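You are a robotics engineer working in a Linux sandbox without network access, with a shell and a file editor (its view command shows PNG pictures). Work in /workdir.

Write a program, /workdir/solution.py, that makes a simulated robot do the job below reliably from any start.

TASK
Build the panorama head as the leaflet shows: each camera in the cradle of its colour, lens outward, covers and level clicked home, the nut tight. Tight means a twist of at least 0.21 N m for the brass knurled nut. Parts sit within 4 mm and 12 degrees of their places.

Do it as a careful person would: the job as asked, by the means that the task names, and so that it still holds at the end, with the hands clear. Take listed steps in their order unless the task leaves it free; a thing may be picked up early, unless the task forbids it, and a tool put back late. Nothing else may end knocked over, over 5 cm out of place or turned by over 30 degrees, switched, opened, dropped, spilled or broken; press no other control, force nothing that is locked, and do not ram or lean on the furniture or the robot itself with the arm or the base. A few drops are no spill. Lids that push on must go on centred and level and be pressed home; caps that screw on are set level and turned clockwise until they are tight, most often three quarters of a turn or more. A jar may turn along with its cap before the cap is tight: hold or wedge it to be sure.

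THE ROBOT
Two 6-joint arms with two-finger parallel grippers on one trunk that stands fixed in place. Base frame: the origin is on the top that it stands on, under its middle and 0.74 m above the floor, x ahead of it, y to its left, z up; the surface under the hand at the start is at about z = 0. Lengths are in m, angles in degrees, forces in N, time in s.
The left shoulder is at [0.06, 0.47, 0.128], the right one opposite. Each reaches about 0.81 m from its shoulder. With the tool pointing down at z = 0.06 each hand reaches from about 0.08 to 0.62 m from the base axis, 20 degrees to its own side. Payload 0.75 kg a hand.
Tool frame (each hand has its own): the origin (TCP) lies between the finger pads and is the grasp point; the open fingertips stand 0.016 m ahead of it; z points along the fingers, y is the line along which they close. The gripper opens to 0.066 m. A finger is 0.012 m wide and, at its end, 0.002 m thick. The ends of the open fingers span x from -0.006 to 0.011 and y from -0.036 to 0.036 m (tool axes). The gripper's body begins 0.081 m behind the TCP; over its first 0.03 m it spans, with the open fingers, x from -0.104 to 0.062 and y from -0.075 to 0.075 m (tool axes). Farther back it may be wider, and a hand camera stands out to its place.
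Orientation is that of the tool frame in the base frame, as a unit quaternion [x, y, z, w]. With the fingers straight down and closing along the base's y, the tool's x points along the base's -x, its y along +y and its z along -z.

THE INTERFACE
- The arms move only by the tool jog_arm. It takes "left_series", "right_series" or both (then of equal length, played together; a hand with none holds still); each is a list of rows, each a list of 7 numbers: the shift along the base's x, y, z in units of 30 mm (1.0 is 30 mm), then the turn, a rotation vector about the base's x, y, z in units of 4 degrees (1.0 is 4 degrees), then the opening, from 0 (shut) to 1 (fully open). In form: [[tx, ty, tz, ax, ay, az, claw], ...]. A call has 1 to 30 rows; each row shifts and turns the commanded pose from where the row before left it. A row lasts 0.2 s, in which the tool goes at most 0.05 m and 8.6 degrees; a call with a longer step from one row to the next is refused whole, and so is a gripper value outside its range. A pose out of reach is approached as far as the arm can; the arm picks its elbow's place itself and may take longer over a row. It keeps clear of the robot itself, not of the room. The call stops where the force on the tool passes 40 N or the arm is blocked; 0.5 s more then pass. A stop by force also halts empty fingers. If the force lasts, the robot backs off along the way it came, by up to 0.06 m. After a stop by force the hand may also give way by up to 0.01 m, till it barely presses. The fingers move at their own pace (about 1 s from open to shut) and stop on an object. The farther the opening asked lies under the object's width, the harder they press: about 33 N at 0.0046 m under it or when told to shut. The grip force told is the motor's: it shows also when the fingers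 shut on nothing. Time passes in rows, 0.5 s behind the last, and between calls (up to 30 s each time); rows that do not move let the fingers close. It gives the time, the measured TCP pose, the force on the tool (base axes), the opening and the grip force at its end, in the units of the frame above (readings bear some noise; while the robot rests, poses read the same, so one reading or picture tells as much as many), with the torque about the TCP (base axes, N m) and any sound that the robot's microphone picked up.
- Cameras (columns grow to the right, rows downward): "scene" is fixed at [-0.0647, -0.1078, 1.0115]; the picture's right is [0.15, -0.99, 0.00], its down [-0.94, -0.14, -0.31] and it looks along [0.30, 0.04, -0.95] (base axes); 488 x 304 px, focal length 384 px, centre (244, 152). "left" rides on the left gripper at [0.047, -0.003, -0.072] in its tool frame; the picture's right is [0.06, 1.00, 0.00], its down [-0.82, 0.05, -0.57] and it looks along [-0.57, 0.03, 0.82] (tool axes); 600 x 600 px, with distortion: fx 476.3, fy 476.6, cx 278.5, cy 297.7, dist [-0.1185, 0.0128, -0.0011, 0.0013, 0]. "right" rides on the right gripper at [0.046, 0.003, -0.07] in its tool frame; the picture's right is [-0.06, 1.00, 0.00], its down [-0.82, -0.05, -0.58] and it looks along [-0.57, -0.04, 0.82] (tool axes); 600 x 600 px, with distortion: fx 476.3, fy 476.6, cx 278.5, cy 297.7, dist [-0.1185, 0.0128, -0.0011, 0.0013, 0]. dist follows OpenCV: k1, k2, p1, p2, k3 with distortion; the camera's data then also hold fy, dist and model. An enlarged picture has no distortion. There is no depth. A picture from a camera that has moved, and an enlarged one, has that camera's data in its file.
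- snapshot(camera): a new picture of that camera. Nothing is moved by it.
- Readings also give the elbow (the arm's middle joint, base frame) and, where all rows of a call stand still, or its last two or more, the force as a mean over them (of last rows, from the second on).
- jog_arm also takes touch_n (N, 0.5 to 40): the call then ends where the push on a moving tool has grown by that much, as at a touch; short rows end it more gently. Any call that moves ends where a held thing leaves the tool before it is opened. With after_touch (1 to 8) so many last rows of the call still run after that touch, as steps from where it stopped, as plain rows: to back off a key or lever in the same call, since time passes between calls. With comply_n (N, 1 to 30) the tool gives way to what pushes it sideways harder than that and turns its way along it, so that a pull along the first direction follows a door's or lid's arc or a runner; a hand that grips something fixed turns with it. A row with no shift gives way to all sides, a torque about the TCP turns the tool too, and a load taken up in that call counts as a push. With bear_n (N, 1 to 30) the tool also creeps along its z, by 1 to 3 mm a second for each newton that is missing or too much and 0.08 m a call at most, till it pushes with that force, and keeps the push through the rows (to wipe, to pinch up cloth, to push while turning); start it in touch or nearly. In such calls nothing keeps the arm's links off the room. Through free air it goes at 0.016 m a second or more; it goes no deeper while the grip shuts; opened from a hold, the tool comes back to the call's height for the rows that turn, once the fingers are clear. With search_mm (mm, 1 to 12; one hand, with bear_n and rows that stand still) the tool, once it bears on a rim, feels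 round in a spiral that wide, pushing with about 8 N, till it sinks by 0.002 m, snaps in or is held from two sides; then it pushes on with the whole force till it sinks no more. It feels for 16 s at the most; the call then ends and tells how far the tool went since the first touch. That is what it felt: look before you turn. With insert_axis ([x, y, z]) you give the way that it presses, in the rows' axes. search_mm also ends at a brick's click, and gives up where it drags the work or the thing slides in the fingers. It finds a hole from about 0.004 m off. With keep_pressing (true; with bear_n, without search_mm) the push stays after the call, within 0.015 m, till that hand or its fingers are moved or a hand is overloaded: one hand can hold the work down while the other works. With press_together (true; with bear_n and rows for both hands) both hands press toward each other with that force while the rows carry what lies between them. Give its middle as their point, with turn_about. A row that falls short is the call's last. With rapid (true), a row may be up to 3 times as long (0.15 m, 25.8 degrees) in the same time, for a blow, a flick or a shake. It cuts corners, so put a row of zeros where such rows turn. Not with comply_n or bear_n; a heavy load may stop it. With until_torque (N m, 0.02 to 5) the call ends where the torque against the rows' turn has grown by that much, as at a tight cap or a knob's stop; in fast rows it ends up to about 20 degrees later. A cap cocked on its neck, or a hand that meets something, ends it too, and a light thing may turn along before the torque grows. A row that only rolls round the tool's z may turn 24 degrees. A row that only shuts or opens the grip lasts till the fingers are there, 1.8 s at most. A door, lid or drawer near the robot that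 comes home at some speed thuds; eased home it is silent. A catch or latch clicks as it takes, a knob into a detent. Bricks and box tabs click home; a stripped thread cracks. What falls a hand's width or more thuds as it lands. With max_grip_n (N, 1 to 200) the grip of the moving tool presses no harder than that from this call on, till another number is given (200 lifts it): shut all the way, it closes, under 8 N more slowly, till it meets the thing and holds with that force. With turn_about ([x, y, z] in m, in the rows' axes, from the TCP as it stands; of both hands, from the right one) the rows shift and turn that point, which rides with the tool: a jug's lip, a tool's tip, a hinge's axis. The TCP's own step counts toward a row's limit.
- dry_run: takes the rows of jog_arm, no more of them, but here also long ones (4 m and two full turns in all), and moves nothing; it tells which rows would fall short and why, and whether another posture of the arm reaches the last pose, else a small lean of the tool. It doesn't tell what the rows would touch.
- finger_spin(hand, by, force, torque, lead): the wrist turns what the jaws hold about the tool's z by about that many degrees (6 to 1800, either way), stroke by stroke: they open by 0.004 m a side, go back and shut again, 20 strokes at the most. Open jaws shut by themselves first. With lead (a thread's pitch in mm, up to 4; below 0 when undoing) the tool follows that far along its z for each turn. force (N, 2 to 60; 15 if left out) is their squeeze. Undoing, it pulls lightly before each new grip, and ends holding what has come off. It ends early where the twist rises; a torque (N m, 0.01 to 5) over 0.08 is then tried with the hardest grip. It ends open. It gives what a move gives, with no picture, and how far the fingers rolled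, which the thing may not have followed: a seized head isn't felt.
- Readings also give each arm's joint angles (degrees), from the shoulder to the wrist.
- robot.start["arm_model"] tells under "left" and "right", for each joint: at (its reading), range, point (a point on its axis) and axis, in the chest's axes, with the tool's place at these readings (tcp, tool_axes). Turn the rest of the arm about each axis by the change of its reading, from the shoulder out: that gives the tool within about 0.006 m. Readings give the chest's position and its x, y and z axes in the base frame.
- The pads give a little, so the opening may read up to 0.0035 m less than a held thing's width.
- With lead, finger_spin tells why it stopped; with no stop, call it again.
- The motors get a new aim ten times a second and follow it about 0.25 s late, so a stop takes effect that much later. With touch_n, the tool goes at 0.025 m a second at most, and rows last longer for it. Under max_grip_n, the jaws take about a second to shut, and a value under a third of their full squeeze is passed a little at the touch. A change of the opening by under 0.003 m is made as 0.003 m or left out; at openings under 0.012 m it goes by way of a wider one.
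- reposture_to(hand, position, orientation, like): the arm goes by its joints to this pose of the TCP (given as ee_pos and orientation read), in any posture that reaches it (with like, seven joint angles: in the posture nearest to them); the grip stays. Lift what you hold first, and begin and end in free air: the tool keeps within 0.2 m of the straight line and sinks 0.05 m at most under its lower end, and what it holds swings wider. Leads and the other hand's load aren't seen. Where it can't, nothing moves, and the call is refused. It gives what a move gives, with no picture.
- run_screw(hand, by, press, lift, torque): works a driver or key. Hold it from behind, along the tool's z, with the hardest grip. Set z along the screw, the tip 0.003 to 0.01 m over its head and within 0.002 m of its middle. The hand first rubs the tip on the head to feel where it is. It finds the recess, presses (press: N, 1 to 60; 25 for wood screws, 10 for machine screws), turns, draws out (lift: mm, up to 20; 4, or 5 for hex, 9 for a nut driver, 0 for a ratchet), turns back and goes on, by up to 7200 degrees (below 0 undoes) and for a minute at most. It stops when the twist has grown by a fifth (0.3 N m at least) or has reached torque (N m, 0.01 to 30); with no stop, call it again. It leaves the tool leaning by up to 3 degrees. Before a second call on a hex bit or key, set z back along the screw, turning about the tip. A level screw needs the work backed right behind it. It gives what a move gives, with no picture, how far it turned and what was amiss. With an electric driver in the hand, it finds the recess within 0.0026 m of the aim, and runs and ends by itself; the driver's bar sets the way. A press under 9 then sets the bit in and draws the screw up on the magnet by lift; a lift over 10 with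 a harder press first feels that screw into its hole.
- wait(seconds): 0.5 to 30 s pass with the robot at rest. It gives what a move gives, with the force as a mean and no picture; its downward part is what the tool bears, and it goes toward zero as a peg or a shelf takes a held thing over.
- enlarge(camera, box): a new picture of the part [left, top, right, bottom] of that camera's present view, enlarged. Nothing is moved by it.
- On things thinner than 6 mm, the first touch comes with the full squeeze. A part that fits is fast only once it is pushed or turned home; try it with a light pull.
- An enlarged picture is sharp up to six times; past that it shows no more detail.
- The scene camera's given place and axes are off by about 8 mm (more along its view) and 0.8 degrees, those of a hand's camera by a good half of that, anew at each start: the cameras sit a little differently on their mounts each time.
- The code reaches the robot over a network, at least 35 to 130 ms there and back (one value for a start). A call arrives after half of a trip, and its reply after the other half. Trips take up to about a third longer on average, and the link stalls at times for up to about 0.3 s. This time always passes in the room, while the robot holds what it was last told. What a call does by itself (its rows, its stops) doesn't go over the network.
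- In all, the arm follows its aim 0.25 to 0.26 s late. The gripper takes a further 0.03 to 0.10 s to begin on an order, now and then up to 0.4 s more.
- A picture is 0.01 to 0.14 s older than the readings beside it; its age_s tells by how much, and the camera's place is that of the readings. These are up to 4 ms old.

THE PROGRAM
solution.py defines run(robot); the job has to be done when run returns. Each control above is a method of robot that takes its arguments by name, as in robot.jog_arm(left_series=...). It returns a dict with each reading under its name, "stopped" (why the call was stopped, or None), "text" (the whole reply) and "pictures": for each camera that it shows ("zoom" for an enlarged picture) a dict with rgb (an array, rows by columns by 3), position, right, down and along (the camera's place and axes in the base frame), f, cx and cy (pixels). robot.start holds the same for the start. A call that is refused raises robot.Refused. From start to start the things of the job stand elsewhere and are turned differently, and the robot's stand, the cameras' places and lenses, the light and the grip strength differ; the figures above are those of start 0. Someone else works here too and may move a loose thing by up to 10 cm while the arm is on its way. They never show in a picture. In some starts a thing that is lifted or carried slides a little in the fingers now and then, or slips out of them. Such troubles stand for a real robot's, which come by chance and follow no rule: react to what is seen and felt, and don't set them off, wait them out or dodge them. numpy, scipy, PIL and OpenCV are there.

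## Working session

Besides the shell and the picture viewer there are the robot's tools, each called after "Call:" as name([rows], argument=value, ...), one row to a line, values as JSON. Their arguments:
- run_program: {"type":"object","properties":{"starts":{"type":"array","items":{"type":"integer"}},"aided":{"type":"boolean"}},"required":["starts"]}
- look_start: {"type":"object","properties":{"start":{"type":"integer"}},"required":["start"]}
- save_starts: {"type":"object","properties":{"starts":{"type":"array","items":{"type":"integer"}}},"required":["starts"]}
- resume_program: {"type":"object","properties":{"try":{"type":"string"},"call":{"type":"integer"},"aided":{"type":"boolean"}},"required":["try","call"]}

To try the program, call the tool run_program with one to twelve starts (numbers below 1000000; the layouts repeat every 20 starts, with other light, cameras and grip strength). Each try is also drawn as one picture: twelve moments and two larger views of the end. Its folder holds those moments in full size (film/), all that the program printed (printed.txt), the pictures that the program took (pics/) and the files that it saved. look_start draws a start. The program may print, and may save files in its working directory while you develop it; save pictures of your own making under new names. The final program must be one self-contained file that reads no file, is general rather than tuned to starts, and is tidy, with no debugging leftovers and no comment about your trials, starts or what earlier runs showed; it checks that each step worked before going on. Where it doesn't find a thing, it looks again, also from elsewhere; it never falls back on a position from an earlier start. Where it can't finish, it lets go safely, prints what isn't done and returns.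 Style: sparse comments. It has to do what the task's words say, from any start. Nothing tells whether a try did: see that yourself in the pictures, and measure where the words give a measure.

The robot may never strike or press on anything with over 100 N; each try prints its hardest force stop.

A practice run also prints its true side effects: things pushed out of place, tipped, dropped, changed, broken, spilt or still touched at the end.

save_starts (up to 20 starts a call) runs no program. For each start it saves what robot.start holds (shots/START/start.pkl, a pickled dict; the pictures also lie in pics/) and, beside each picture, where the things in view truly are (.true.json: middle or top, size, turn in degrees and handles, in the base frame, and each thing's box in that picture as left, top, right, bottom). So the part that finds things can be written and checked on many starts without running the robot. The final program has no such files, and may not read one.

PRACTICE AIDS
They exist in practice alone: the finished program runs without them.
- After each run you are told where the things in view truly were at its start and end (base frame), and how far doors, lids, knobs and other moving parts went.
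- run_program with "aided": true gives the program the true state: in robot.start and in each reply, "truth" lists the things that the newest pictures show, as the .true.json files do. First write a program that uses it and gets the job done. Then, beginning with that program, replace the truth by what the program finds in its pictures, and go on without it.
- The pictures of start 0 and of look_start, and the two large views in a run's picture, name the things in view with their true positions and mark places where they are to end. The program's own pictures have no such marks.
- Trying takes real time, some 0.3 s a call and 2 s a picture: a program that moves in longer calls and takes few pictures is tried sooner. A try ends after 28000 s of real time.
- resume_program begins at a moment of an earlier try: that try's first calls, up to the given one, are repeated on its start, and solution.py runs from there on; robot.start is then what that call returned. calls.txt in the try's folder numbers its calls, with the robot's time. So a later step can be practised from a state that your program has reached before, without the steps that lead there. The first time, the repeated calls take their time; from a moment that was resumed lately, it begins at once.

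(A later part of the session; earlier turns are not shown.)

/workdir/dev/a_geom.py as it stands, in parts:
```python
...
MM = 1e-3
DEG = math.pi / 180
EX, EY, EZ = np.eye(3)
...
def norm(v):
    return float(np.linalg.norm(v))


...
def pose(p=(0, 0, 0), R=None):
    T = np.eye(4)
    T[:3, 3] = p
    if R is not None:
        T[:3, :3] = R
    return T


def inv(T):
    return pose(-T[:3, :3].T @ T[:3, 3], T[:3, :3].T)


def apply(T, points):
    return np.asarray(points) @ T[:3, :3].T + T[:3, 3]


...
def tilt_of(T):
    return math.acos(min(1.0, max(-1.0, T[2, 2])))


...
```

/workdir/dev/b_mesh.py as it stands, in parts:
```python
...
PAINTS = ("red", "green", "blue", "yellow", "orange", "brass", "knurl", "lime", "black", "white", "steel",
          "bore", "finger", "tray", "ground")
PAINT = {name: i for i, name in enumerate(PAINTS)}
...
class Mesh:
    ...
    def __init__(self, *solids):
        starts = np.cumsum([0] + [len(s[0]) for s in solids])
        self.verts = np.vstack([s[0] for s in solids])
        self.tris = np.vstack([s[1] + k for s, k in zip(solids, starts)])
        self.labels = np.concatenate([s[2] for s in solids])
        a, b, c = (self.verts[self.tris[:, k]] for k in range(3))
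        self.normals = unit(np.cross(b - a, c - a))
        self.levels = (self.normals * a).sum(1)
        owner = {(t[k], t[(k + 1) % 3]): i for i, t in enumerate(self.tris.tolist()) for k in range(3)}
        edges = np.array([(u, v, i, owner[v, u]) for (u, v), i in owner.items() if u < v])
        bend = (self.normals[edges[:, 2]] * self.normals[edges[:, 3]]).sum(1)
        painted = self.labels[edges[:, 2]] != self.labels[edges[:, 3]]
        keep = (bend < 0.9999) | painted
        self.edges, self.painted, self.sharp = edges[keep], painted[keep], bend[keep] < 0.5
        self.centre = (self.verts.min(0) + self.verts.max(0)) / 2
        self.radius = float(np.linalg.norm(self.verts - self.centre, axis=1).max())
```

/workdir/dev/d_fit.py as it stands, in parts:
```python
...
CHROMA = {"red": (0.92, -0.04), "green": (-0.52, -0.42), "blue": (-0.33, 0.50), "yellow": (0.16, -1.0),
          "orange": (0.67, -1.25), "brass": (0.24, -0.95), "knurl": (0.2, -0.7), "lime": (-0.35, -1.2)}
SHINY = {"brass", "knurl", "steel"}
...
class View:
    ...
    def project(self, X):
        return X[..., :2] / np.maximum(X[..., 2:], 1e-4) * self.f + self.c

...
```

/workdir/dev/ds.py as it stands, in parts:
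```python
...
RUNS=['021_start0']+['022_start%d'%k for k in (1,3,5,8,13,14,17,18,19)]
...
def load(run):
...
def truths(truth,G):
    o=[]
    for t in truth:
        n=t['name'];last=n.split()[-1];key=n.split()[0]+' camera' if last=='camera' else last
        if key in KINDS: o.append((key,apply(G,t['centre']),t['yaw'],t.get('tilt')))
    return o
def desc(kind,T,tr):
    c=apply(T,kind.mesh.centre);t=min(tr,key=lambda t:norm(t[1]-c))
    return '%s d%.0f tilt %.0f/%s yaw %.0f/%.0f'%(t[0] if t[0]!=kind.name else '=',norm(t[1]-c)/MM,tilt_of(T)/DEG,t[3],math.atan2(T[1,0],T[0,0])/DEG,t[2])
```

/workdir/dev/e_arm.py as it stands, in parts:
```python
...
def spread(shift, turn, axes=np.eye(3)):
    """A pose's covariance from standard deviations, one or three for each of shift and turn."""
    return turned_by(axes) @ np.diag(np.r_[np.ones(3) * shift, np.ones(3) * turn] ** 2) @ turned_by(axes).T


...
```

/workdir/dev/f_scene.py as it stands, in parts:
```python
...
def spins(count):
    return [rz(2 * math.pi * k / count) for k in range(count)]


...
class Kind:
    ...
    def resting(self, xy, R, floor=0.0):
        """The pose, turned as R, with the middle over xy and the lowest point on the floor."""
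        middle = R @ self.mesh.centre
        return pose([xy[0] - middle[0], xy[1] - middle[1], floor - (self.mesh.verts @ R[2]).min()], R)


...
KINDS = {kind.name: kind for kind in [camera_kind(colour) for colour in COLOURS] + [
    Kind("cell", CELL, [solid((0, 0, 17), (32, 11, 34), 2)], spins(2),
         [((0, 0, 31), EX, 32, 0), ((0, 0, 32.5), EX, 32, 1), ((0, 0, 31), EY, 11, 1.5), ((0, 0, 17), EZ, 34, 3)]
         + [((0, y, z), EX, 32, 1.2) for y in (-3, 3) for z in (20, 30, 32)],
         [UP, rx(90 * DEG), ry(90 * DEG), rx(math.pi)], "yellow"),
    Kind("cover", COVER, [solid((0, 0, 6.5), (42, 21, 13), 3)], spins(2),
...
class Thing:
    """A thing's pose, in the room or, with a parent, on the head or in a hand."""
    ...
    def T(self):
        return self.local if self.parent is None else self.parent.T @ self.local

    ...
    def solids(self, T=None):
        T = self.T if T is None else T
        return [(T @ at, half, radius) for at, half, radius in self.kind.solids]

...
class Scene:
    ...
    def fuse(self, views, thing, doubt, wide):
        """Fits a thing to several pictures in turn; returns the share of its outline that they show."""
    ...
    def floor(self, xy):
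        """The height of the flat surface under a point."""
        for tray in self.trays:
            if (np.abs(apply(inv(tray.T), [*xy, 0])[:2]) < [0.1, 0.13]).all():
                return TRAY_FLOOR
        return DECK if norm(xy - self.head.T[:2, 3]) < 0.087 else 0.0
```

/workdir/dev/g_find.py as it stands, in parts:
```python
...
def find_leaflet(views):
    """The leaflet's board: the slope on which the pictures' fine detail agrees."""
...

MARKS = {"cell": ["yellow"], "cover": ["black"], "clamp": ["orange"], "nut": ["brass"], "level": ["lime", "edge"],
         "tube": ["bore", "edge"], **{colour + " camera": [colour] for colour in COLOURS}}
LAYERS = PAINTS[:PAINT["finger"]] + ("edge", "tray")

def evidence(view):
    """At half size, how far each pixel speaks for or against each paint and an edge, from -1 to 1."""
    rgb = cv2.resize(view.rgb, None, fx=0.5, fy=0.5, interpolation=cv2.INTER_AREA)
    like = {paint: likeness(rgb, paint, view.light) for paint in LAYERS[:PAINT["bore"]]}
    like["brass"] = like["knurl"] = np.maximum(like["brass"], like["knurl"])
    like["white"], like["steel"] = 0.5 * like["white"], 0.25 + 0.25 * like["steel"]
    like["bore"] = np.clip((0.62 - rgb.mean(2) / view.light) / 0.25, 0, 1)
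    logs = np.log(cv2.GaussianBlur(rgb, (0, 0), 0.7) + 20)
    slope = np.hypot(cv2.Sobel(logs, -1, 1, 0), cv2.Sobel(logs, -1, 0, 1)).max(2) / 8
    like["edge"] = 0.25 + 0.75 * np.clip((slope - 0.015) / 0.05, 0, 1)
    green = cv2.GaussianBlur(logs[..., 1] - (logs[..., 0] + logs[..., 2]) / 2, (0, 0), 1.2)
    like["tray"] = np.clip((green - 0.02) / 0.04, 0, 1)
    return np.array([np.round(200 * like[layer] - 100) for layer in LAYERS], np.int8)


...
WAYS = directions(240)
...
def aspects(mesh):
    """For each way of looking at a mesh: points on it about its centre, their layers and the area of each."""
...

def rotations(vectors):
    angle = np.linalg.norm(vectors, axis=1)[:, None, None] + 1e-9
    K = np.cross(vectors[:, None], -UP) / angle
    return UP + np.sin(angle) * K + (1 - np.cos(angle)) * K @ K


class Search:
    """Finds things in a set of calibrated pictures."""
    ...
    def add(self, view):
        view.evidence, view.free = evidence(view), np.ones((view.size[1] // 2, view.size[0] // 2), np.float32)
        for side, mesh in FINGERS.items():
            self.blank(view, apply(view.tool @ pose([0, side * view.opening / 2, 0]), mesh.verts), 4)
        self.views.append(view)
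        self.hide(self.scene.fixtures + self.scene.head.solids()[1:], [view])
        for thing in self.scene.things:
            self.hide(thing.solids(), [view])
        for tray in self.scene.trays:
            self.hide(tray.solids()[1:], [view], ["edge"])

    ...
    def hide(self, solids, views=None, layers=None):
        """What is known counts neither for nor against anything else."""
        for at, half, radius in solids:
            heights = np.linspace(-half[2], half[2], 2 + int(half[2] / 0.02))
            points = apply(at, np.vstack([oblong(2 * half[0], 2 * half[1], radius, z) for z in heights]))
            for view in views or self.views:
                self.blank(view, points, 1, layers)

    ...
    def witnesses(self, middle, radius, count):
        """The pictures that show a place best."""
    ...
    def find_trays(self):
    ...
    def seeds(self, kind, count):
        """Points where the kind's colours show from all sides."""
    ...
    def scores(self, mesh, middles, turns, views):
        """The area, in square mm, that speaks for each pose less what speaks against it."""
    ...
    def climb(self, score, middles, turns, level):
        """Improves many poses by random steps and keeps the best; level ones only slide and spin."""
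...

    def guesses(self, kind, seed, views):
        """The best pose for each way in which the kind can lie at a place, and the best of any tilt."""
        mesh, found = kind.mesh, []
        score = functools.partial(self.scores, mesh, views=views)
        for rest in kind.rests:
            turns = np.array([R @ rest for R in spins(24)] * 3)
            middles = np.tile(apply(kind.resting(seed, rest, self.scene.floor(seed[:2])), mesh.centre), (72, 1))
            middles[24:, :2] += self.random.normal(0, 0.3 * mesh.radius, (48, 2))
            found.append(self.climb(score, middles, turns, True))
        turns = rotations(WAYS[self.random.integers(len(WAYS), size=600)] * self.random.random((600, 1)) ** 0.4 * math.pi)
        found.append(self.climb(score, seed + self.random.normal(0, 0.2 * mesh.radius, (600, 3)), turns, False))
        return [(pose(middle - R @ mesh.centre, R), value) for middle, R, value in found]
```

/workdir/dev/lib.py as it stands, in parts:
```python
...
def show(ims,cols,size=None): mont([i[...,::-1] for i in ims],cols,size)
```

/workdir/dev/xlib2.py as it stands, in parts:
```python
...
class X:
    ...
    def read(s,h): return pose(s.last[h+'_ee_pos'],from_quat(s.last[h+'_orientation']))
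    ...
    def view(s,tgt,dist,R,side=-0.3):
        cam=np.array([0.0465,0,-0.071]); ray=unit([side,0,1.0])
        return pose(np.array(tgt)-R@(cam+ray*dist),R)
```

```bash
cd /workdir/dev && python - <<'E'
s=open('g_find.py').read()
a=s.index("    def guesses(self")
s=s[:a]+'''    def judge(self, kind, guess, views, doubt):
        """Fits a guess to the outlines; returns its merit, from 0 to about 1, and the thing."""
        middle, R, _ = guess
        thing = Thing(kind, pose(middle - R @ kind.mesh.centre, R))
        found = self.scene.fuse(views, thing, doubt, 3 * MM)
        share = self.scores(kind.mesh, thing.middle[None], thing.T[None, :3, :3], views)[0] / full_score(kind.mesh)
        sunk = max(0.0, -apply(thing.T, kind.mesh.verts)[:, 2].min() - 2 * MM)
        thing.dbg = (found, share)
        return 0.6 * found + 0.4 * share - sunk / (20 * MM), thing

    def identify(self, kind, seed):
        """The likeliest way in which a kind lies at a place, and its merit."""
        mesh, views = kind.mesh, self.witnesses(seed, kind.mesh.radius, 6)
        if len(views) < 2:
            return 0.0, None
        score = functools.partial(self.scores, mesh, views=views)
        guesses = []
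        for rest in kind.rests:
            middles = np.tile(apply(kind.resting(seed, rest, self.scene.floor(seed[:2])), mesh.centre), (72, 1))
            middles[24:, :2] += self.random.normal(0, 0.3 * mesh.radius, (48, 2))
            guesses.append(self.climb(score, middles, np.array([R @ rest for R in spins(24)] * 3), True))
        middle, _, top = max(guesses, key=lambda guess: guess[2])
        options = []
        for k, guess in enumerate(guesses):
            if guess[2] > 0.7 * top:
                merit, thing = self.judge(kind, guess, views, spread(np.array([3, 3, 1.5]) * MM, np.array([4, 4, 8]) * DEG))
                options.append((merit + 0.04 * (k == 0), thing))
        if max((merit for merit, _ in options), default=0) < SURE:
            for _ in range(4):
                turns = rotations(WAYS[self.random.integers(len(WAYS), size=500)] * self.random.random((500, 1)) ** 0.4 * math.pi)
                middles = middle + (seed - middle) * self.random.random((500, 1)) + self.random.normal(0, 2 * MM, (500, 3))
                merit, thing = self.judge(kind, self.climb(score, middles, turns, False), views, spread(4 * MM, 10 * DEG))
                options.append((merit - 0.03, thing))
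        self.dbg = options
        return max(options, key=lambda option: option[0])
'''
s=s.replace('''def rotations(vectors):''','''def full_score(mesh):
    _, layers, areas = aspects(mesh)
    return (areas * ~np.isin(layers, [PAINT["white"], PAINT["steel"]])).sum(1).mean()


def rotations(vectors):''')
s=s.replace("LAYERS = PAINTS","SURE = 0.85\nLAYERS = PAINTS")
open('g_find.py','w').write(s)
E
cat > q5.py <<'E'
from ds import *
ORDER=['blue camera','green camera','red camera','clamp','cell','nut','cover','level','tube']
for run in [RUNS[int(k)] for k in sys.argv[1].split(',')]:
    sc,views,G,truth=load(run);tr=truths(truth,G);t0=time.time()
    s=Search(sc)
    for v in views: s.add(v)
    sc.leaflet=find_leaflet(views)[0];s.find_trays();print(run)
    for kind in map(KINDS.get,ORDER):
        n=3 if kind.name in('cell','cover') else 1;got=[]
        for seed in s.seeds(kind,3*n+1):
            if any(norm(seed-t.middle)<t.kind.mesh.radius*0.9 for t in sc.things if t.kind is kind): continue
            m,t=s.identify(kind,seed)
            if t is None: continue
            d=desc(kind,t.T,tr);ok=d.startswith('=') and int(d.split()[1][1:])<5
            if m>0.3 or ok: print('  ','OK ' if ok else 'BAD',kind.name,'%.2f'%m,d,'|',' '.join('%.2f(%.2f,%.2f,%d)'%(m,*t.dbg,tilt_of(t.T)/DEG) for m,t in sorted(s.dbg,key=lambda o:-o[0])[:3]))
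            if ok:
                sc.things.append(t);s.hide(t.solids());got.append(t)
                if len(got)==n: break
        if len(got)<n: print('   MISSING',kind.name)
    print('time %.0f'%(time.time()-t0))
E
(python q5.py 0,1,2 > /tmp/a.txt & python q5.py 6,7,8 > /tmp/b.txt; wait; cat /tmp/a.txt /tmp/b.txt)
```

```text
021_start0
   OK  blue camera 0.79 = d0 tilt 0/0 yaw -6/-6 | 0.79(0.75,0.76,0) 0.73(0.76,0.76,0) 0.72(0.75,0.75,0)
   OK  green camera 0.86 = d1 tilt 0/0 yaw 16/15 | 0.86(0.82,0.82,0) 0.74(0.71,0.77,179) 0.51(0.43,0.63,96)
   OK  red camera 0.75 = d1 tilt 0/0 yaw -147/-147 | 0.75(0.78,0.60,0) 0.69(0.75,0.61,179) 0.65(0.76,0.56,0)
   BAD clamp 0.95 = d21 tilt 1/0 yaw 32/-88 | 0.95(0.91,0.90,0)
   OK  clamp 0.94 = d1 tilt 1/0 yaw -88/-88 | 0.94(0.90,0.89,0)
   OK  cell 0.93 = d1 tilt 90/90 yaw 17/16 | 0.93(0.92,0.94,90)
   OK  cell 0.74 = d1 tilt 0/0 yaw 90/-90 | 0.74(0.82,0.52,0) 0.68(0.81,0.57,0) 0.67(0.82,0.52,0)
   OK  cell 0.65 = d1 tilt 1/0 yaw -121/60 | 0.65(0.74,0.42,0) 0.59(0.70,0.43,179) 0.59(0.74,0.45,174)
   OK  nut 0.88 = d1 tilt 3/0 yaw 55/-33 | 0.88(0.77,0.96,2) 0.73(0.60,0.93,174) 0.53(0.36,0.78,89)
   OK  cover 0.98 = d1 tilt 3/0 yaw -175/4 | 0.98(0.97,0.88,2) 0.64(0.59,0.72,80)
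   OK  cover 0.94 = d2 tilt 2/0 yaw 101/100 | 0.94(0.94,0.83,1) 0.70(0.69,0.73,83)
   OK  cover 0.94 = d2 tilt 6/0 yaw 79/-102 | 0.94(0.96,0.82,5) 0.53(0.78,0.77,106)
   OK  level 0.78 = d1 tilt 5/0 yaw -117/-142 | 0.78(0.73,0.76,4) 0.74(0.76,0.78,12) 0.73(0.72,0.83,10)
   OK  tube 0.72 = d1 tilt 1/0 yaw -77/-92 | 0.72(0.75,0.58,0) 0.67(0.72,0.66,5) 0.64(0.69,0.63,5)
time 41
022_start1
   OK  blue camera 0.83 = d0 tilt 1/0 yaw 70/69 | 0.83(0.89,0.64,1) 0.76(0.89,0.64,1) 0.71(0.83,0.59,178)
   OK  green camera 0.80 = d1 tilt 0/0 yaw -82/-82 | 0.80(0.83,0.65,0) 0.73(0.82,0.65,0) 0.72(0.80,0.67,1)
   OK  red camera 0.70 = d1 tilt 0/0 yaw -70/-69 | 0.70(0.73,0.55,0) 0.64(0.73,0.57,1) 0.63(0.73,0.55,0)
   BAD clamp 0.94 = d21 tilt 1/0 yaw 30/-90 | 0.94(0.88,0.92,0)
   BAD clamp 0.93 = d20 tilt 1/0 yaw 150/-90 | 0.93(0.88,0.89,0)
   OK  clamp 0.90 = d0 tilt 1/0 yaw -90/-90 | 0.90(0.87,0.85,0)
   OK  cell 0.76 = d0 tilt 69/70 yaw -58/-57 | 0.76(0.83,0.73,69) 0.76(0.81,0.76,68) 0.76(0.84,0.71,69)
   OK  cell 0.65 = d0 tilt 0/0 yaw -81/99 | 0.65(0.64,0.57,0) 0.60(0.61,0.57,179) 0.56(0.61,0.57,179)
   OK  cell 0.69 = d1 tilt 1/0 yaw 118/118 | 0.69(0.72,0.55,0) 0.60(0.65,0.51,178) 0.57(0.66,0.51,179)
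   OK  nut 0.83 = d1 tilt 2/0 yaw 177/-69 | 0.83(0.71,0.90,1) 0.76(0.70,0.93,1) 0.74(0.69,0.89,2)
   OK  cover 0.97 = d1 tilt 1/0 yaw 24/-156 | 0.97(0.89,0.98,0)
   OK  cover 0.98 = d1 tilt 2/0 yaw 54/-125 | 0.98(0.98,0.89,2) 0.61(0.77,0.77,77)
   OK  cover 0.96 = d2 tilt 5/0 yaw 70/71 | 0.96(0.96,0.87,5) 0.68(0.70,0.78,96)
   OK  level 0.87 = d0 tilt 1/0 yaw -155/-133 | 0.87(0.86,0.78,0)
   OK  tube 0.67 = d2 tilt 4/0 yaw 46/-63 | 0.67(0.72,0.50,3) 0.61(0.70,0.54,2) 0.59(0.72,0.46,1)
time 22
022_start3
   OK  blue camera 0.78 = d1 tilt 1/0 yaw 95/96 | 0.78(0.77,0.71,0) 0.71(0.74,0.66,179) 0.69(0.75,0.67,179)
   OK  green camera 0.76 = d1 tilt 0/0 yaw -118/-118 | 0.76(0.73,0.71,0) 0.70(0.78,0.66,179) 0.69(0.71,0.64,179)
   OK  red camera 0.72 = d1 tilt 0/0 yaw -86/-86 | 0.72(0.72,0.63,0) 0.69(0.74,0.62,179) 0.66(0.73,0.62,179)
   OK  clamp 1.00 = d1 tilt 1/0 yaw -90/-90 | 1.00(0.91,1.05,0)
   OK  cell 0.79 = d1 tilt 0/0 yaw 150/150 | 0.79(0.80,0.67,0) 0.73(0.82,0.67,0) 0.72(0.80,0.67,0)
   OK  cell 0.73 = d0 tilt 1/0 yaw -2/177 | 0.73(0.75,0.58,0) 0.66(0.75,0.58,0) 0.65(0.75,0.58,0)
   OK  cell 0.71 = d0 tilt 1/0 yaw -85/95 | 0.71(0.73,0.57,1) 0.65(0.75,0.57,1) 0.65(0.75,0.57,0)
   OK  nut 0.85 = d3 tilt 13/15 yaw 48/-158 | 0.85(0.77,0.86,12) 0.79(0.78,0.88,15) 0.78(0.77,0.87,15)
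   OK  cover 0.99 = d3 tilt 2/0 yaw -46/134 | 0.99(0.98,0.93,2) 0.67(0.61,0.76,92)
   OK  cover 1.01 = d2 tilt 2/0 yaw 126/-54 | 1.01(0.98,0.96,2) 0.63(0.55,0.74,79)
   OK  cover 0.98 = d1 tilt 1/0 yaw 50/50 | 0.98(0.94,0.95,1) 0.38(0.66,0.82,84)
   OK  level 0.76 = d0 tilt 1/0 yaw 81/143 | 0.76(0.81,0.57,1) 0.71(0.81,0.63,1) 0.70(0.81,0.62,1)
   OK  tube 0.74 = d2 tilt 2/0 yaw -157/-90 | 0.74(0.79,0.58,1) 0.69(0.76,0.67,177) 0.69(0.76,0.66,174)
time 22
022_start14
   OK  blue camera 0.80 = d1 tilt 1/0 yaw 81/80 | 0.80(0.81,0.69,1) 0.73(0.79,0.73,4) 0.72(0.79,0.69,1)
   OK  green camera 0.77 = d1 tilt 1/0 yaw 75/74 | 0.77(0.76,0.69,0) 0.71(0.70,0.73,179) 0.70(0.76,0.69,0)
   OK  red camera 0.76 = d2 tilt 1/0 yaw -124/-124 | 0.76(0.78,0.64,1) 0.70(0.79,0.64,1) 0.70(0.79,0.64,0)
   BAD clamp 0.96 = d20 tilt 1/0 yaw 150/-90 | 0.96(0.94,0.88,0) 0.58(0.53,0.71,168)
   BAD clamp 0.96 = d21 tilt 1/0 yaw 150/-90 | 0.96(0.94,0.89,0) 0.58(0.53,0.70,168)
   OK  clamp 0.97 = d0 tilt 1/0 yaw -90/-90 | 0.97(0.97,0.86,0) 0.48(0.41,0.58,169)
   OK  cell 0.76 = d1 tilt 1/0 yaw 14/14 | 0.76(0.72,0.73,1) 0.68(0.70,0.73,0) 0.66(0.69,0.70,1)
   OK  cell 0.72 = d1 tilt 1/0 yaw 26/-154 | 0.72(0.76,0.55,0) 0.66(0.79,0.54,0) 0.65(0.77,0.55,0)
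   OK  cell 0.67 = d1 tilt 1/0 yaw -170/10 | 0.67(0.69,0.55,0) 0.64(0.74,0.49,175) 0.61(0.70,0.55,0)
   OK  nut 0.94 = d1 tilt 1/0 yaw 53/-90 | 0.94(0.79,1.08,0) 0.72(0.56,0.97,179) 0.57(0.41,0.80,86)
   OK  cover 1.04 = d1 tilt 2/0 yaw -64/-64 | 1.04(0.98,1.02,1) 0.68(0.58,0.82,79)
   OK  cover 1.03 = d0 tilt 2/0 yaw 58/58 | 1.03(0.95,1.05,1) 0.76(0.73,0.80,91)
   OK  cover 1.02 = d1 tilt 2/0 yaw -31/149 | 1.02(0.97,0.99,1) 0.47(0.67,0.94,100)
   BAD level 0.41 blue camera d224 tilt 137/0 yaw 32/80 | 0.41(0.43,0.47,136) 0.40(0.39,0.43,90) 0.40(0.41,0.46,160)
   BAD level 0.46 blue camera d222 tilt 154/0 yaw -47/80 | 0.46(0.43,0.56,153) 0.41(0.38,0.54,149) 0.40(0.37,0.52,62)
   BAD level 0.49 blue camera d249 tilt 158/0 yaw 106/80 | 0.49(0.52,0.51,157) 0.47(0.51,0.49,154) 0.47(0.47,0.47,92)
   BAD level 0.42 clamp d114 tilt 140/0 yaw -23/-90 | 0.42(0.48,0.41,140) 0.39(0.37,0.42,91) 0.38(0.35,0.43,178)
   MISSING level
   OK  tube 0.79 = d1 tilt 3/0 yaw 107/-62 | 0.79(0.76,0.73,2) 0.71(0.72,0.78,5) 0.69(0.74,0.69,3)
time 44
022_start17
   OK  blue camera 0.77 = d1 tilt 0/0 yaw -70/-70 | 0.77(0.79,0.64,0) 0.71(0.77,0.61,178) 0.70(0.79,0.64,0)
   OK  green camera 0.83 = d1 tilt 1/0 yaw 114/114 | 0.83(0.83,0.74,0) 0.74(0.81,0.70,2) 0.65(0.68,0.69,0)
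   OK  red camera 0.78 = d1 tilt 2/0 yaw -101/-102 | 0.78(0.80,0.64,1) 0.73(0.78,0.65,179) 0.67(0.76,0.62,178)
   BAD clamp 0.87 = d21 tilt 1/0 yaw 30/-90 | 0.87(0.82,0.85,0)
   BAD clamp 0.92 = d19 tilt 0/0 yaw 150/-90 | 0.92(0.87,0.91,0)
   OK  clamp 0.89 = d1 tilt 1/0 yaw -90/-90 | 0.89(0.86,0.84,0)
   OK  cell 0.65 = d1 tilt 1/0 yaw 115/114 | 0.65(0.62,0.59,1) 0.58(0.61,0.55,179) 0.57(0.61,0.59,1)
   OK  cell 0.70 = d1 tilt 1/0 yaw -5/-5 | 0.70(0.78,0.48,0) 0.63(0.78,0.47,0) 0.62(0.78,0.47,0)
   OK  cell 0.57 = d2 tilt 175/0 yaw 90/-90 | 0.57(0.79,0.32,175) 0.55(0.71,0.32,178) 0.52(0.71,0.32,178)
   OK  nut 0.76 = d2 tilt 15/14 yaw -147/-135 | 0.76(0.81,0.76,15) 0.76(0.79,0.78,15) 0.75(0.80,0.76,15)
   OK  cover 1.04 = d3 tilt 3/0 yaw -116/64 | 1.04(0.98,1.07,2) 0.59(0.60,0.71,90)
   OK  cover 1.05 = d3 tilt 2/0 yaw -123/57 | 1.05(0.98,1.05,1) 0.68(0.73,0.93,98)
   OK  cover 1.05 = d2 tilt 1/0 yaw 105/105 | 1.05(0.98,1.04,1) 0.72(0.67,0.79,71)
   OK  level 0.68 = d1 tilt 0/0 yaw -56/-16 | 0.68(0.74,0.48,0) 0.62(0.75,0.49,1) 0.59(0.74,0.45,8)
   OK  tube 0.88 = d2 tilt 1/0 yaw 176/106 | 0.88(0.83,0.86,0)
time 21
022_start18
   OK  blue camera 0.66 = d0 tilt 43/43 yaw 88/88 | 0.66(0.68,0.70,43) 0.65(0.66,0.70,43) 0.58(0.48,0.71,67)
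   OK  green camera 0.86 = d1 tilt 1/0 yaw -83/-82 | 0.86(0.86,0.77,0) 0.70(0.73,0.65,179) 0.55(0.52,0.60,90)
   OK  red camera 0.75 = d1 tilt 0/0 yaw -118/-118 | 0.75(0.71,0.72,0) 0.68(0.71,0.63,178) 0.62(0.66,0.63,175)
   BAD clamp 1.02 = d20 tilt 1/0 yaw 150/-90 | 1.02(0.90,1.09,0) 0.58(0.36,0.91,176)
   OK  clamp 0.98 = d1 tilt 1/0 yaw -90/-90 | 0.98(0.88,1.02,0) 0.58(0.40,0.85,174)
   OK  cell 0.65 = d1 tilt 1/0 yaw -137/-137 | 0.65(0.63,0.57,0) 0.60(0.64,0.60,0) 0.58(0.63,0.58,0)
   OK  cell 0.72 = d0 tilt 1/0 yaw -160/20 | 0.72(0.74,0.59,0) 0.66(0.75,0.59,0) 0.66(0.75,0.59,0)
   OK  cell 0.71 = d1 tilt 1/0 yaw -10/-10 | 0.71(0.78,0.51,0) 0.65(0.79,0.51,0) 0.65(0.75,0.50,179)
   OK  nut 0.88 = d0 tilt 15/14 yaw -149/71 | 0.88(0.77,0.93,14) 0.57(0.44,0.75,92) 0.55(0.41,0.76,174)
   OK  cover 0.91 = d1 tilt 1/0 yaw 7/-173 | 0.91(0.90,0.84,1) 0.57(0.55,0.62,91)
   OK  cover 0.99 = d1 tilt 1/0 yaw 36/35 | 0.99(0.97,0.91,1) 0.67(0.66,0.70,78)
   OK  cover 0.98 = d1 tilt 1/0 yaw 64/-116 | 0.98(0.97,0.90,1) 0.63(0.66,0.78,91)
   MISSING level
   OK  tube 0.77 = d2 tilt 3/0 yaw 149/-90 | 0.77(0.73,0.72,3) 0.63(0.68,0.62,174) 0.47(0.57,0.54,3)
time 24
```

```bash
cd /workdir/dev && python - <<'E'
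s=open('b_mesh.py').read()
s=s.replace("self.centre = (self.verts.min(0) + self.verts.max(0)) / 2","self.centre = (self.verts.min(0) + self.verts.max(0)) / 2 * EZ")
open('b_mesh.py','w').write(s)
E
cat > q6.py <<'E'
from ds import *
ims=[]
for a in sys.argv[1:]:
    r,name,k=a.split(':');sc,views,G,truth=load(RUNS[int(r)]);tr=truths(truth,G)
    s=Search(sc)
    for v in views: s.add(v)
    t=[t for t in tr if name in t[0]][int(k)];rad=KINDS[t[0]].mesh.radius;print(a,t[0],t[1],t[3])
    w=s.witnesses(t[1],rad,7)
    for v in w:
        X=apply(inv(v.at),t[1]);u=v.project(X);h=int(1.5*rad*v.f/X[2])
        ims.append(cv2.resize(cv2.getRectSubPix(np.clip(v.rgb*170/v.light,0,255).astype(np.uint8),(2*h,2*h),tuple(map(float,u))),(190,190),interpolation=cv2.INTER_CUBIC))
    ims+=[np.zeros((190,190,3),np.uint8)]*(7-len(w))
show(ims,7)
E
python q6.py 6:level:0 8:level:0 7:cell:0 7:cell:1 1:red:0 1:tube:0
```

```text
6:level:0 level [ 0.4 -0.4  0. ] 90
8:level:0 level [ 0.4 -0.3  0. ] 0
7:cell:0 cell [0.4 0.3 0. ] 0
7:cell:1 cell [0.4 0.2 0. ] 0
1:red:0 red camera [0.2 0.2 0. ] 0
1:tube:0 tube [ 0.3 -0.2  0. ] 0
```

View /workdir/pics/a.png

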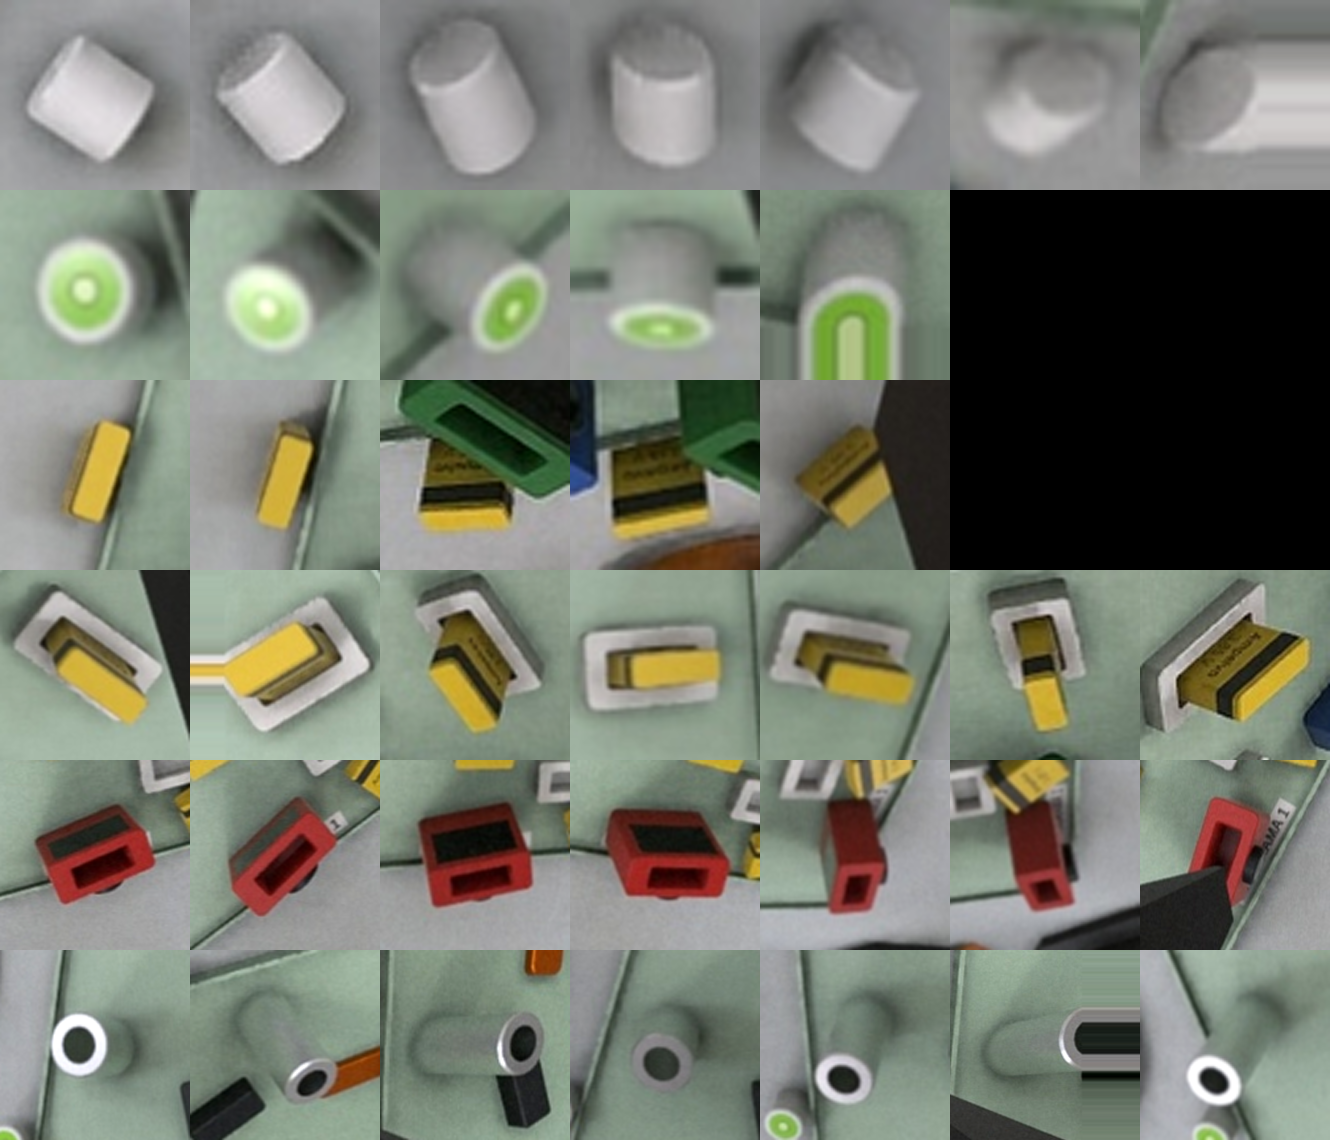

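```bash
cd /workdir/dev && sed -i 's/"lime": (-0.35, -1.2)/"lime": (-0.22, -0.65)/' d_fit.py && python - <<'E'
s=open('g_find.py').read()
a=s.index("    like[\"brass\"] = like");b=s.index("    like[\"edge\"]")
s=s[:a]+'''    peak, grey = rgb.max(2) / view.light, rgb.mean(2)
    like["brass"] = like["knurl"] = np.maximum(like["brass"], like["knurl"])
    like["yellow"] *= np.clip((peak - 0.28) / 0.15, 0, 1)
    like["black"] = np.maximum(like["black"], np.clip((0.42 - peak) / 0.15, 0, 1) * (1 - like["green"] - like["blue"]))
    around = cv2.medianBlur(np.clip(grey, 0, 255).astype(np.uint8), 41) + 5.0
    like["white"] *= 0.45 + 0.55 * np.clip((grey / around - 1.02) / 0.1, 0, 1)
    like["steel"] = 0.25 + 0.25 * like["steel"]
    like["bore"] = np.clip((0.62 - grey / view.light) / 0.25, 0, 1)
    logs = np.log(cv2.GaussianBlur(rgb, (0, 0), 0.7) + 20)
    slope = np.hypot(cv2.Sobel(logs, -1, 1, 0), cv2.Sobel(logs, -1, 0, 1)).max(2) / 8
'''+s[b:]
s=s.replace('["edge"])','["edge", "white"])').replace('"level": ["lime", "edge"]','"level": ["lime", "white"]')
s=s.replace('''(areas * ~np.isin(layers, [PAINT["white"], PAINT["steel"]]))''','''(areas * np.select([layers == PAINT["white"], layers == PAINT["steel"]], [0.4, 0], 1))''')
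s=s.replace("merit + 0.04 * (k == 0)","merit + 0.06 * (k == 0)")
open('g_find.py','w').write(s)
E
sed -i "s/if m>0.3 or ok: print/if (m>0.3 and not ok) or (ok and (m<0.75 or 'ev' in kind.name or 'cell' in kind.name)): print/" q5.py
(python q5.py 0,1,2,3,4 > /tmp/a.txt & python q5.py 5,6,7,8,9 > /tmp/b.txt; wait; cat /tmp/a.txt /tmp/b.txt)
```

```text
021_start0
   BAD clamp 0.94 = d12 tilt 1/0 yaw -88/-88 | 0.94(0.90,0.83,0)
   BAD clamp 0.97 = d12 tilt 1/0 yaw 152/-88 | 0.97(0.91,0.91,0) 0.36(0.20,0.59,175)
   MISSING clamp
   OK  cell 0.92 = d1 tilt 90/90 yaw 17/16 | 0.92(0.92,0.94,90)
   OK  cell 0.78 = d1 tilt 1/0 yaw 90/-90 | 0.78(0.82,0.57,0) 0.70(0.81,0.62,0) 0.70(0.80,0.62,0)
   OK  cell 0.69 = d1 tilt 1/0 yaw 60/60 | 0.69(0.74,0.46,0) 0.61(0.75,0.48,1) 0.59(0.71,0.42,179)
   OK  level 0.81 = d1 tilt 7/0 yaw 22/-142 | 0.81(0.74,0.76,6) 0.68(0.71,0.72,13) 0.66(0.65,0.74,18)
time 42
022_start1
   BAD clamp 0.99 = d12 tilt 1/0 yaw 30/-90 | 0.99(0.89,0.99,0)
   BAD clamp 0.93 = d12 tilt 1/0 yaw 150/-90 | 0.93(0.87,0.88,0)
   BAD clamp 0.84 = d12 tilt 1/0 yaw 150/-90 | 0.84(0.87,0.87,0) 0.84(0.87,0.87,0) 0.84(0.86,0.88,0)
   BAD clamp 0.96 = d12 tilt 1/0 yaw 150/-90 | 0.96(0.88,0.92,0)
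   MISSING clamp
   OK  cell 0.77 = d0 tilt 69/70 yaw -57/-57 | 0.77(0.81,0.78,68) 0.77(0.81,0.77,68) 0.77(0.82,0.75,69)
   OK  cell 0.70 = d0 tilt 0/0 yaw -81/99 | 0.70(0.66,0.62,0) 0.61(0.65,0.62,0) 0.59(0.66,0.49,179)
   OK  cell 0.73 = d1 tilt 1/0 yaw 118/118 | 0.73(0.73,0.59,0) 0.64(0.71,0.60,0) 0.63(0.72,0.58,0)
   OK  level 0.87 = d0 tilt 1/0 yaw 149/-133 | 0.87(0.87,0.72,0)
   OK  tube 0.71 = d1 tilt 0/0 yaw 34/-63 | 0.71(0.70,0.58,0) 0.61(0.72,0.52,1) 0.59(0.71,0.50,4)
time 25
022_start3
   OK  red camera 0.75 = d2 tilt 0/0 yaw -86/-86 | 0.75(0.72,0.64,0) 0.70(0.74,0.63,179) 0.67(0.73,0.66,0)
   BAD clamp 1.00 = d12 tilt 1/0 yaw 30/-90 | 1.00(0.90,1.00,0)
   BAD clamp 0.93 = d12 tilt 1/0 yaw 150/-90 | 0.93(0.85,0.90,0)
   BAD clamp 1.00 = d12 tilt 1/0 yaw -90/-90 | 1.00(0.90,0.99,0)
   BAD clamp 1.00 = d12 tilt 0/0 yaw 30/-90 | 1.00(0.92,0.98,0)
   MISSING clamp
   OK  cell 0.81 = d1 tilt 0/0 yaw 150/150 | 0.81(0.80,0.67,0) 0.72(0.80,0.68,0) 0.72(0.80,0.67,0)
   OK  cell 0.74 = d0 tilt 1/0 yaw -85/95 | 0.74(0.74,0.61,0) 0.66(0.74,0.62,1) 0.66(0.74,0.61,1)
   OK  cell 0.77 = d0 tilt 1/0 yaw -2/177 | 0.77(0.75,0.64,0) 0.68(0.75,0.65,0) 0.67(0.75,0.64,0)
   OK  level 0.75 = d0 tilt 1/0 yaw 119/143 | 0.75(0.79,0.55,1) 0.68(0.83,0.54,1) 0.68(0.82,0.54,0)
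time 22
022_start5
   BAD clamp 1.08 = d11 tilt 0/0 yaw 30/-90 | 1.08(0.93,1.15,0) 0.67(0.50,0.92,172)
   BAD clamp 0.98 = d11 tilt 1/0 yaw 30/-90 | 0.98(0.93,1.13,0) 0.98(0.93,1.13,0) 0.96(0.94,1.08,0)
   BAD clamp 1.08 = d11 tilt 0/0 yaw 30/-90 | 1.08(0.93,1.15,0) 0.70(0.52,0.98,179)
   BAD clamp 1.08 = d11 tilt 0/0 yaw 30/-90 | 1.08(0.93,1.15,0) 0.69(0.49,0.97,178)
   MISSING clamp
   OK  cell 0.74 = d1 tilt 1/0 yaw -29/-29 | 0.74(0.75,0.57,0) 0.66(0.76,0.57,0) 0.66(0.75,0.60,3)
   OK  cell 0.71 = d1 tilt 1/0 yaw -48/-47 | 0.71(0.68,0.59,1) 0.62(0.68,0.61,1) 0.62(0.67,0.61,1)
   OK  cell 0.84 = d1 tilt 1/0 yaw -175/-175 | 0.84(0.87,0.64,0) 0.75(0.88,0.64,0) 0.75(0.87,0.64,0)
   OK  level 0.76 = d1 tilt 4/0 yaw 29/-47 | 0.76(0.75,0.63,3) 0.70(0.76,0.69,5) 0.68(0.74,0.67,4)
time 23
022_start8
   BAD clamp 0.85 = d13 tilt 1/0 yaw 36/155 | 0.85(0.91,0.62,0) 0.31(0.32,0.30,178)
   BAD clamp 0.34 green camera d239 tilt 0/0 yaw 108/92 | 0.34(0.06,0.60,0) 0.34(0.10,0.69,180) 0.20(0.08,0.77,153)
   BAD clamp 0.34 green camera d237 tilt 0/0 yaw 112/92 | 0.34(0.06,0.60,0) 0.31(0.04,0.78,140) 0.29(0.04,0.67,180)
   BAD clamp 0.34 green camera d201 tilt 134/0 yaw -116/92 | 0.34(0.10,0.79,134) 0.33(0.07,0.80,143) 0.32(0.08,0.67,180)
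   MISSING clamp
   OK  cell 0.72 = d1 tilt 1/0 yaw -62/-61 | 0.72(0.71,0.58,0) 0.62(0.70,0.58,0) 0.62(0.69,0.59,0)
   OK  cell 0.78 = d1 tilt 0/0 yaw 179/179 | 0.78(0.82,0.58,0) 0.70(0.83,0.58,0) 0.70(0.83,0.58,0)
   OK  cell 0.79 = d1 tilt 1/0 yaw 119/119 | 0.79(0.84,0.56,0) 0.70(0.83,0.56,0) 0.68(0.82,0.55,0)
   OK  level 0.86 = d2 tilt 0/0 yaw 31/43 | 0.86(0.81,0.79,0)
   OK  tube 0.73 = d1 tilt 1/0 yaw 152/12 | 0.73(0.77,0.53,0) 0.66(0.72,0.63,5) 0.64(0.75,0.55,0)
time 26
022_start13
   BAD blue camera 0.81 = d5 tilt 0/0 yaw -92/-91 | 0.81(0.79,0.69,0) 0.72(0.78,0.69,0) 0.72(0.78,0.70,0)
   BAD blue camera 0.82 = d5 tilt 0/0 yaw -92/-91 | 0.82(0.80,0.69,0) 0.68(0.77,0.63,179) 0.67(0.71,0.63,179)
   BAD blue camera 0.82 = d5 tilt 0/0 yaw -92/-91 | 0.82(0.81,0.68,0) 0.72(0.79,0.63,179) 0.69(0.79,0.63,179)
   BAD blue camera 0.84 = d5 tilt 0/0 yaw -92/-91 | 0.84(0.82,0.71,0) 0.75(0.82,0.71,0) 0.75(0.82,0.71,0)
   MISSING blue camera
   BAD red camera 0.82 = d5 tilt 0/0 yaw -136/-136 | 0.82(0.81,0.70,0) 0.73(0.81,0.69,0) 0.73(0.80,0.69,0)
   BAD red camera 0.82 = d5 tilt 0/0 yaw -136/-136 | 0.82(0.81,0.70,0) 0.74(0.82,0.69,0) 0.73(0.81,0.69,0)
   BAD clamp 1.00 = d11 tilt 1/0 yaw -90/-90 | 1.00(0.95,0.93,1)
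   BAD clamp 1.05 = d12 tilt 1/0 yaw 150/-90 | 1.05(0.96,1.04,0) 0.63(0.54,0.89,177)
   BAD clamp 1.00 = d11 tilt 1/0 yaw 30/-90 | 1.00(0.95,0.92,0) 0.55(0.40,0.77,175)
   MISSING clamp
   OK  cell 0.68 = d2 tilt 1/0 yaw 88/-91 | 0.68(0.79,0.38,0) 0.56(0.76,0.34,4) 0.54(0.69,0.32,178)
   OK  cell 0.69 = d2 tilt 2/0 yaw 99/-81 | 0.69(0.67,0.58,1) 0.63(0.71,0.52,177) 0.60(0.67,0.57,1)
   OK  cell 0.74 = d2 tilt 0/0 yaw 92/-87 | 0.74(0.74,0.57,0) 0.65(0.74,0.58,0) 0.65(0.74,0.58,0)
   BAD cover 0.54 = d127 tilt 0/0 yaw 129/30 | 0.54(0.31,0.74,0) 0.43(0.21,0.77,90) 0.35(0.19,0.59,90)
   OK  level 0.87 = d1 tilt 1/0 yaw -51/-90 | 0.87(0.75,0.90,1)
time 49
022_start14
   BAD clamp 0.98 = d12 tilt 1/0 yaw 150/-90 | 0.98(0.94,0.90,0) 0.58(0.55,0.75,168)
   BAD clamp 0.98 = d12 tilt 1/0 yaw 150/-90 | 0.98(0.94,0.90,0) 0.58(0.53,0.75,168)
   BAD clamp 0.91 = d12 tilt 1/0 yaw -90/-90 | 0.91(0.98,0.89,0) 0.49(0.38,0.65,172) 0.47(0.81,0.87,179)
   BAD clamp 0.99 = d12 tilt 1/0 yaw 30/-90 | 0.99(0.97,0.86,0)
   MISSING clamp
   OK  cell 0.72 = d1 tilt 1/0 yaw -170/10 | 0.72(0.70,0.61,0) 0.64(0.70,0.62,0) 0.63(0.70,0.61,0)
   OK  cell 0.80 = d1 tilt 1/0 yaw 14/14 | 0.80(0.72,0.78,1) 0.71(0.71,0.79,2) 0.71(0.71,0.78,1)
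   OK  cell 0.74 = d1 tilt 1/0 yaw 26/-154 | 0.74(0.76,0.56,0) 0.65(0.76,0.56,0) 0.65(0.76,0.56,0)
   BAD level 0.67 clamp d111 tilt 90/0 yaw 1/-90 | 0.67(0.42,1.05,89) 0.63(0.39,1.07,107) 0.62(0.36,1.07,95)
   BAD level 0.63 blue camera d202 tilt 89/0 yaw 146/80 | 0.63(0.36,1.02,88) 0.62(0.38,1.05,113) 0.61(0.38,1.03,114)
   BAD level 0.64 clamp d250 tilt 90/0 yaw 35/-90 | 0.64(0.41,0.98,89) 0.62(0.39,1.05,90) 0.62(0.42,0.99,130)
   OK  level 0.89 = d1 tilt 88/90 yaw 1/-180 | 0.89(0.85,0.96,87) 0.83(0.74,0.97,173)
time 24
022_start17
   BAD clamp 0.89 = d11 tilt 1/0 yaw -90/-90 | 0.89(0.82,0.85,0)
   BAD clamp 0.95 = d11 tilt 0/0 yaw 30/-90 | 0.95(0.87,0.93,0)
   BAD clamp 0.97 = d11 tilt 0/0 yaw -90/-90 | 0.97(0.85,1.00,0)
   BAD clamp 0.31 cell d177 tilt 0/0 yaw 161/-5 | 0.31(0.08,0.51,0) 0.29(0.09,0.67,172) 0.25(0.10,0.49,180)
   MISSING clamp
   OK  cell 0.55 = d1 tilt 1/0 yaw -91/-90 | 0.55(0.62,0.31,1) 0.54(0.71,0.28,178) 0.51(0.71,0.29,178)
   OK  cell 0.66 = d1 tilt 1/0 yaw -66/114 | 0.66(0.60,0.61,1) 0.59(0.62,0.62,1) 0.59(0.61,0.62,1)
   OK  cell 0.67 = d1 tilt 3/0 yaw -5/-5 | 0.67(0.71,0.47,3) 0.59(0.76,0.34,179) 0.58(0.73,0.45,1)
   OK  level 0.70 = d1 tilt 2/0 yaw -83/-16 | 0.70(0.72,0.50,2) 0.61(0.72,0.53,6) 0.59(0.69,0.51,10)
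time 22
022_start18
   OK  blue camera 0.68 = d3 tilt 43/43 yaw 88/88 | 0.68(0.68,0.76,43) 0.68(0.68,0.75,43) 0.68(0.69,0.73,43)
   BAD clamp 0.95 = d12 tilt 1/0 yaw 30/-90 | 0.95(0.89,1.12,0) 0.95(0.89,1.12,0) 0.95(0.89,1.12,0)
   BAD clamp 1.01 = d12 tilt 1/0 yaw 30/-90 | 1.01(0.88,1.04,1)
   BAD clamp 1.00 = d12 tilt 1/0 yaw 150/-90 | 1.00(0.89,1.02,0)
   BAD clamp 0.98 = d12 tilt 1/0 yaw 150/-90 | 0.98(0.90,0.95,1)
   MISSING clamp
   OK  cell 0.71 = d1 tilt 1/0 yaw 43/-137 | 0.71(0.64,0.68,0) 0.62(0.64,0.67,1) 0.62(0.64,0.66,0)
   OK  cell 0.77 = d0 tilt 1/0 yaw 20/20 | 0.77(0.77,0.64,0) 0.68(0.77,0.64,0) 0.68(0.77,0.64,0)
   OK  cell 0.76 = d1 tilt 1/0 yaw -9/-10 | 0.76(0.79,0.55,0) 0.67(0.79,0.57,0) 0.67(0.79,0.56,1)
   OK  level 0.65 = d1 tilt 1/0 yaw 27/147 | 0.65(0.67,0.48,1) 0.59(0.68,0.52,9) 0.58(0.68,0.52,2)
time 23
022_start19
   OK  red camera 0.69 = d4 tilt 0/0 yaw -76/-75 | 0.69(0.65,0.60,0) 0.64(0.70,0.62,1) 0.61(0.61,0.61,179)
   BAD clamp 0.85 = d12 tilt 1/0 yaw 29/-90 | 0.85(0.83,0.72,0) 0.77(0.82,0.75,0) 0.76(0.83,0.72,0)
   BAD clamp 0.92 = d11 tilt 1/0 yaw 29/-90 | 0.92(0.89,0.82,0)
   BAD clamp 0.90 = d11 tilt 1/0 yaw 149/-90 | 0.90(0.87,0.79,1) 0.44(0.47,0.58,172)
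   BAD clamp 0.90 = d11 tilt 1/0 yaw 29/-90 | 0.90(0.89,0.75,1)
   MISSING clamp
   OK  cell 0.71 = d1 tilt 0/0 yaw 67/67 | 0.71(0.66,0.63,0) 0.62(0.67,0.63,0) 0.62(0.66,0.63,0)
   OK  cell 0.62 = d0 tilt 2/0 yaw -60/120 | 0.62(0.64,0.43,1) 0.56(0.70,0.34,177) 0.50(0.63,0.39,1)
   OK  cell 0.66 = d1 tilt 1/0 yaw -164/17 | 0.66(0.66,0.52,0) 0.59(0.68,0.54,0) 0.57(0.67,0.50,1)
   OK  level 0.78 = d1 tilt 5/0 yaw 25/94 | 0.78(0.80,0.61,4) 0.65(0.79,0.53,6) 0.65(0.76,0.57,10)
   BAD tube 0.55 = d5 tilt 0/0 yaw -81/-164 | 0.55(0.70,0.50,0) 0.44(0.71,0.47,0) 0.43(0.72,0.46,179)
   BAD tube 0.50 blue camera d195 tilt 2/0 yaw -170/68 | 0.50(0.35,0.59,1) 0.46(0.41,0.62,22) 0.43(0.48,0.44,57)
   BAD tube 0.54 blue camera d195 tilt 1/0 yaw -53/68 | 0.54(0.39,0.62,0) 0.46(0.39,0.63,46) 0.44(0.46,0.41,87)
   BAD tube 0.31 cell d139 tilt 0/0 yaw -35/17 | 0.31(0.16,0.40,0) 0.14(0.26,0.50,156) -0.06(0.27,0.61,27)
   MISSING tube
time 31
```

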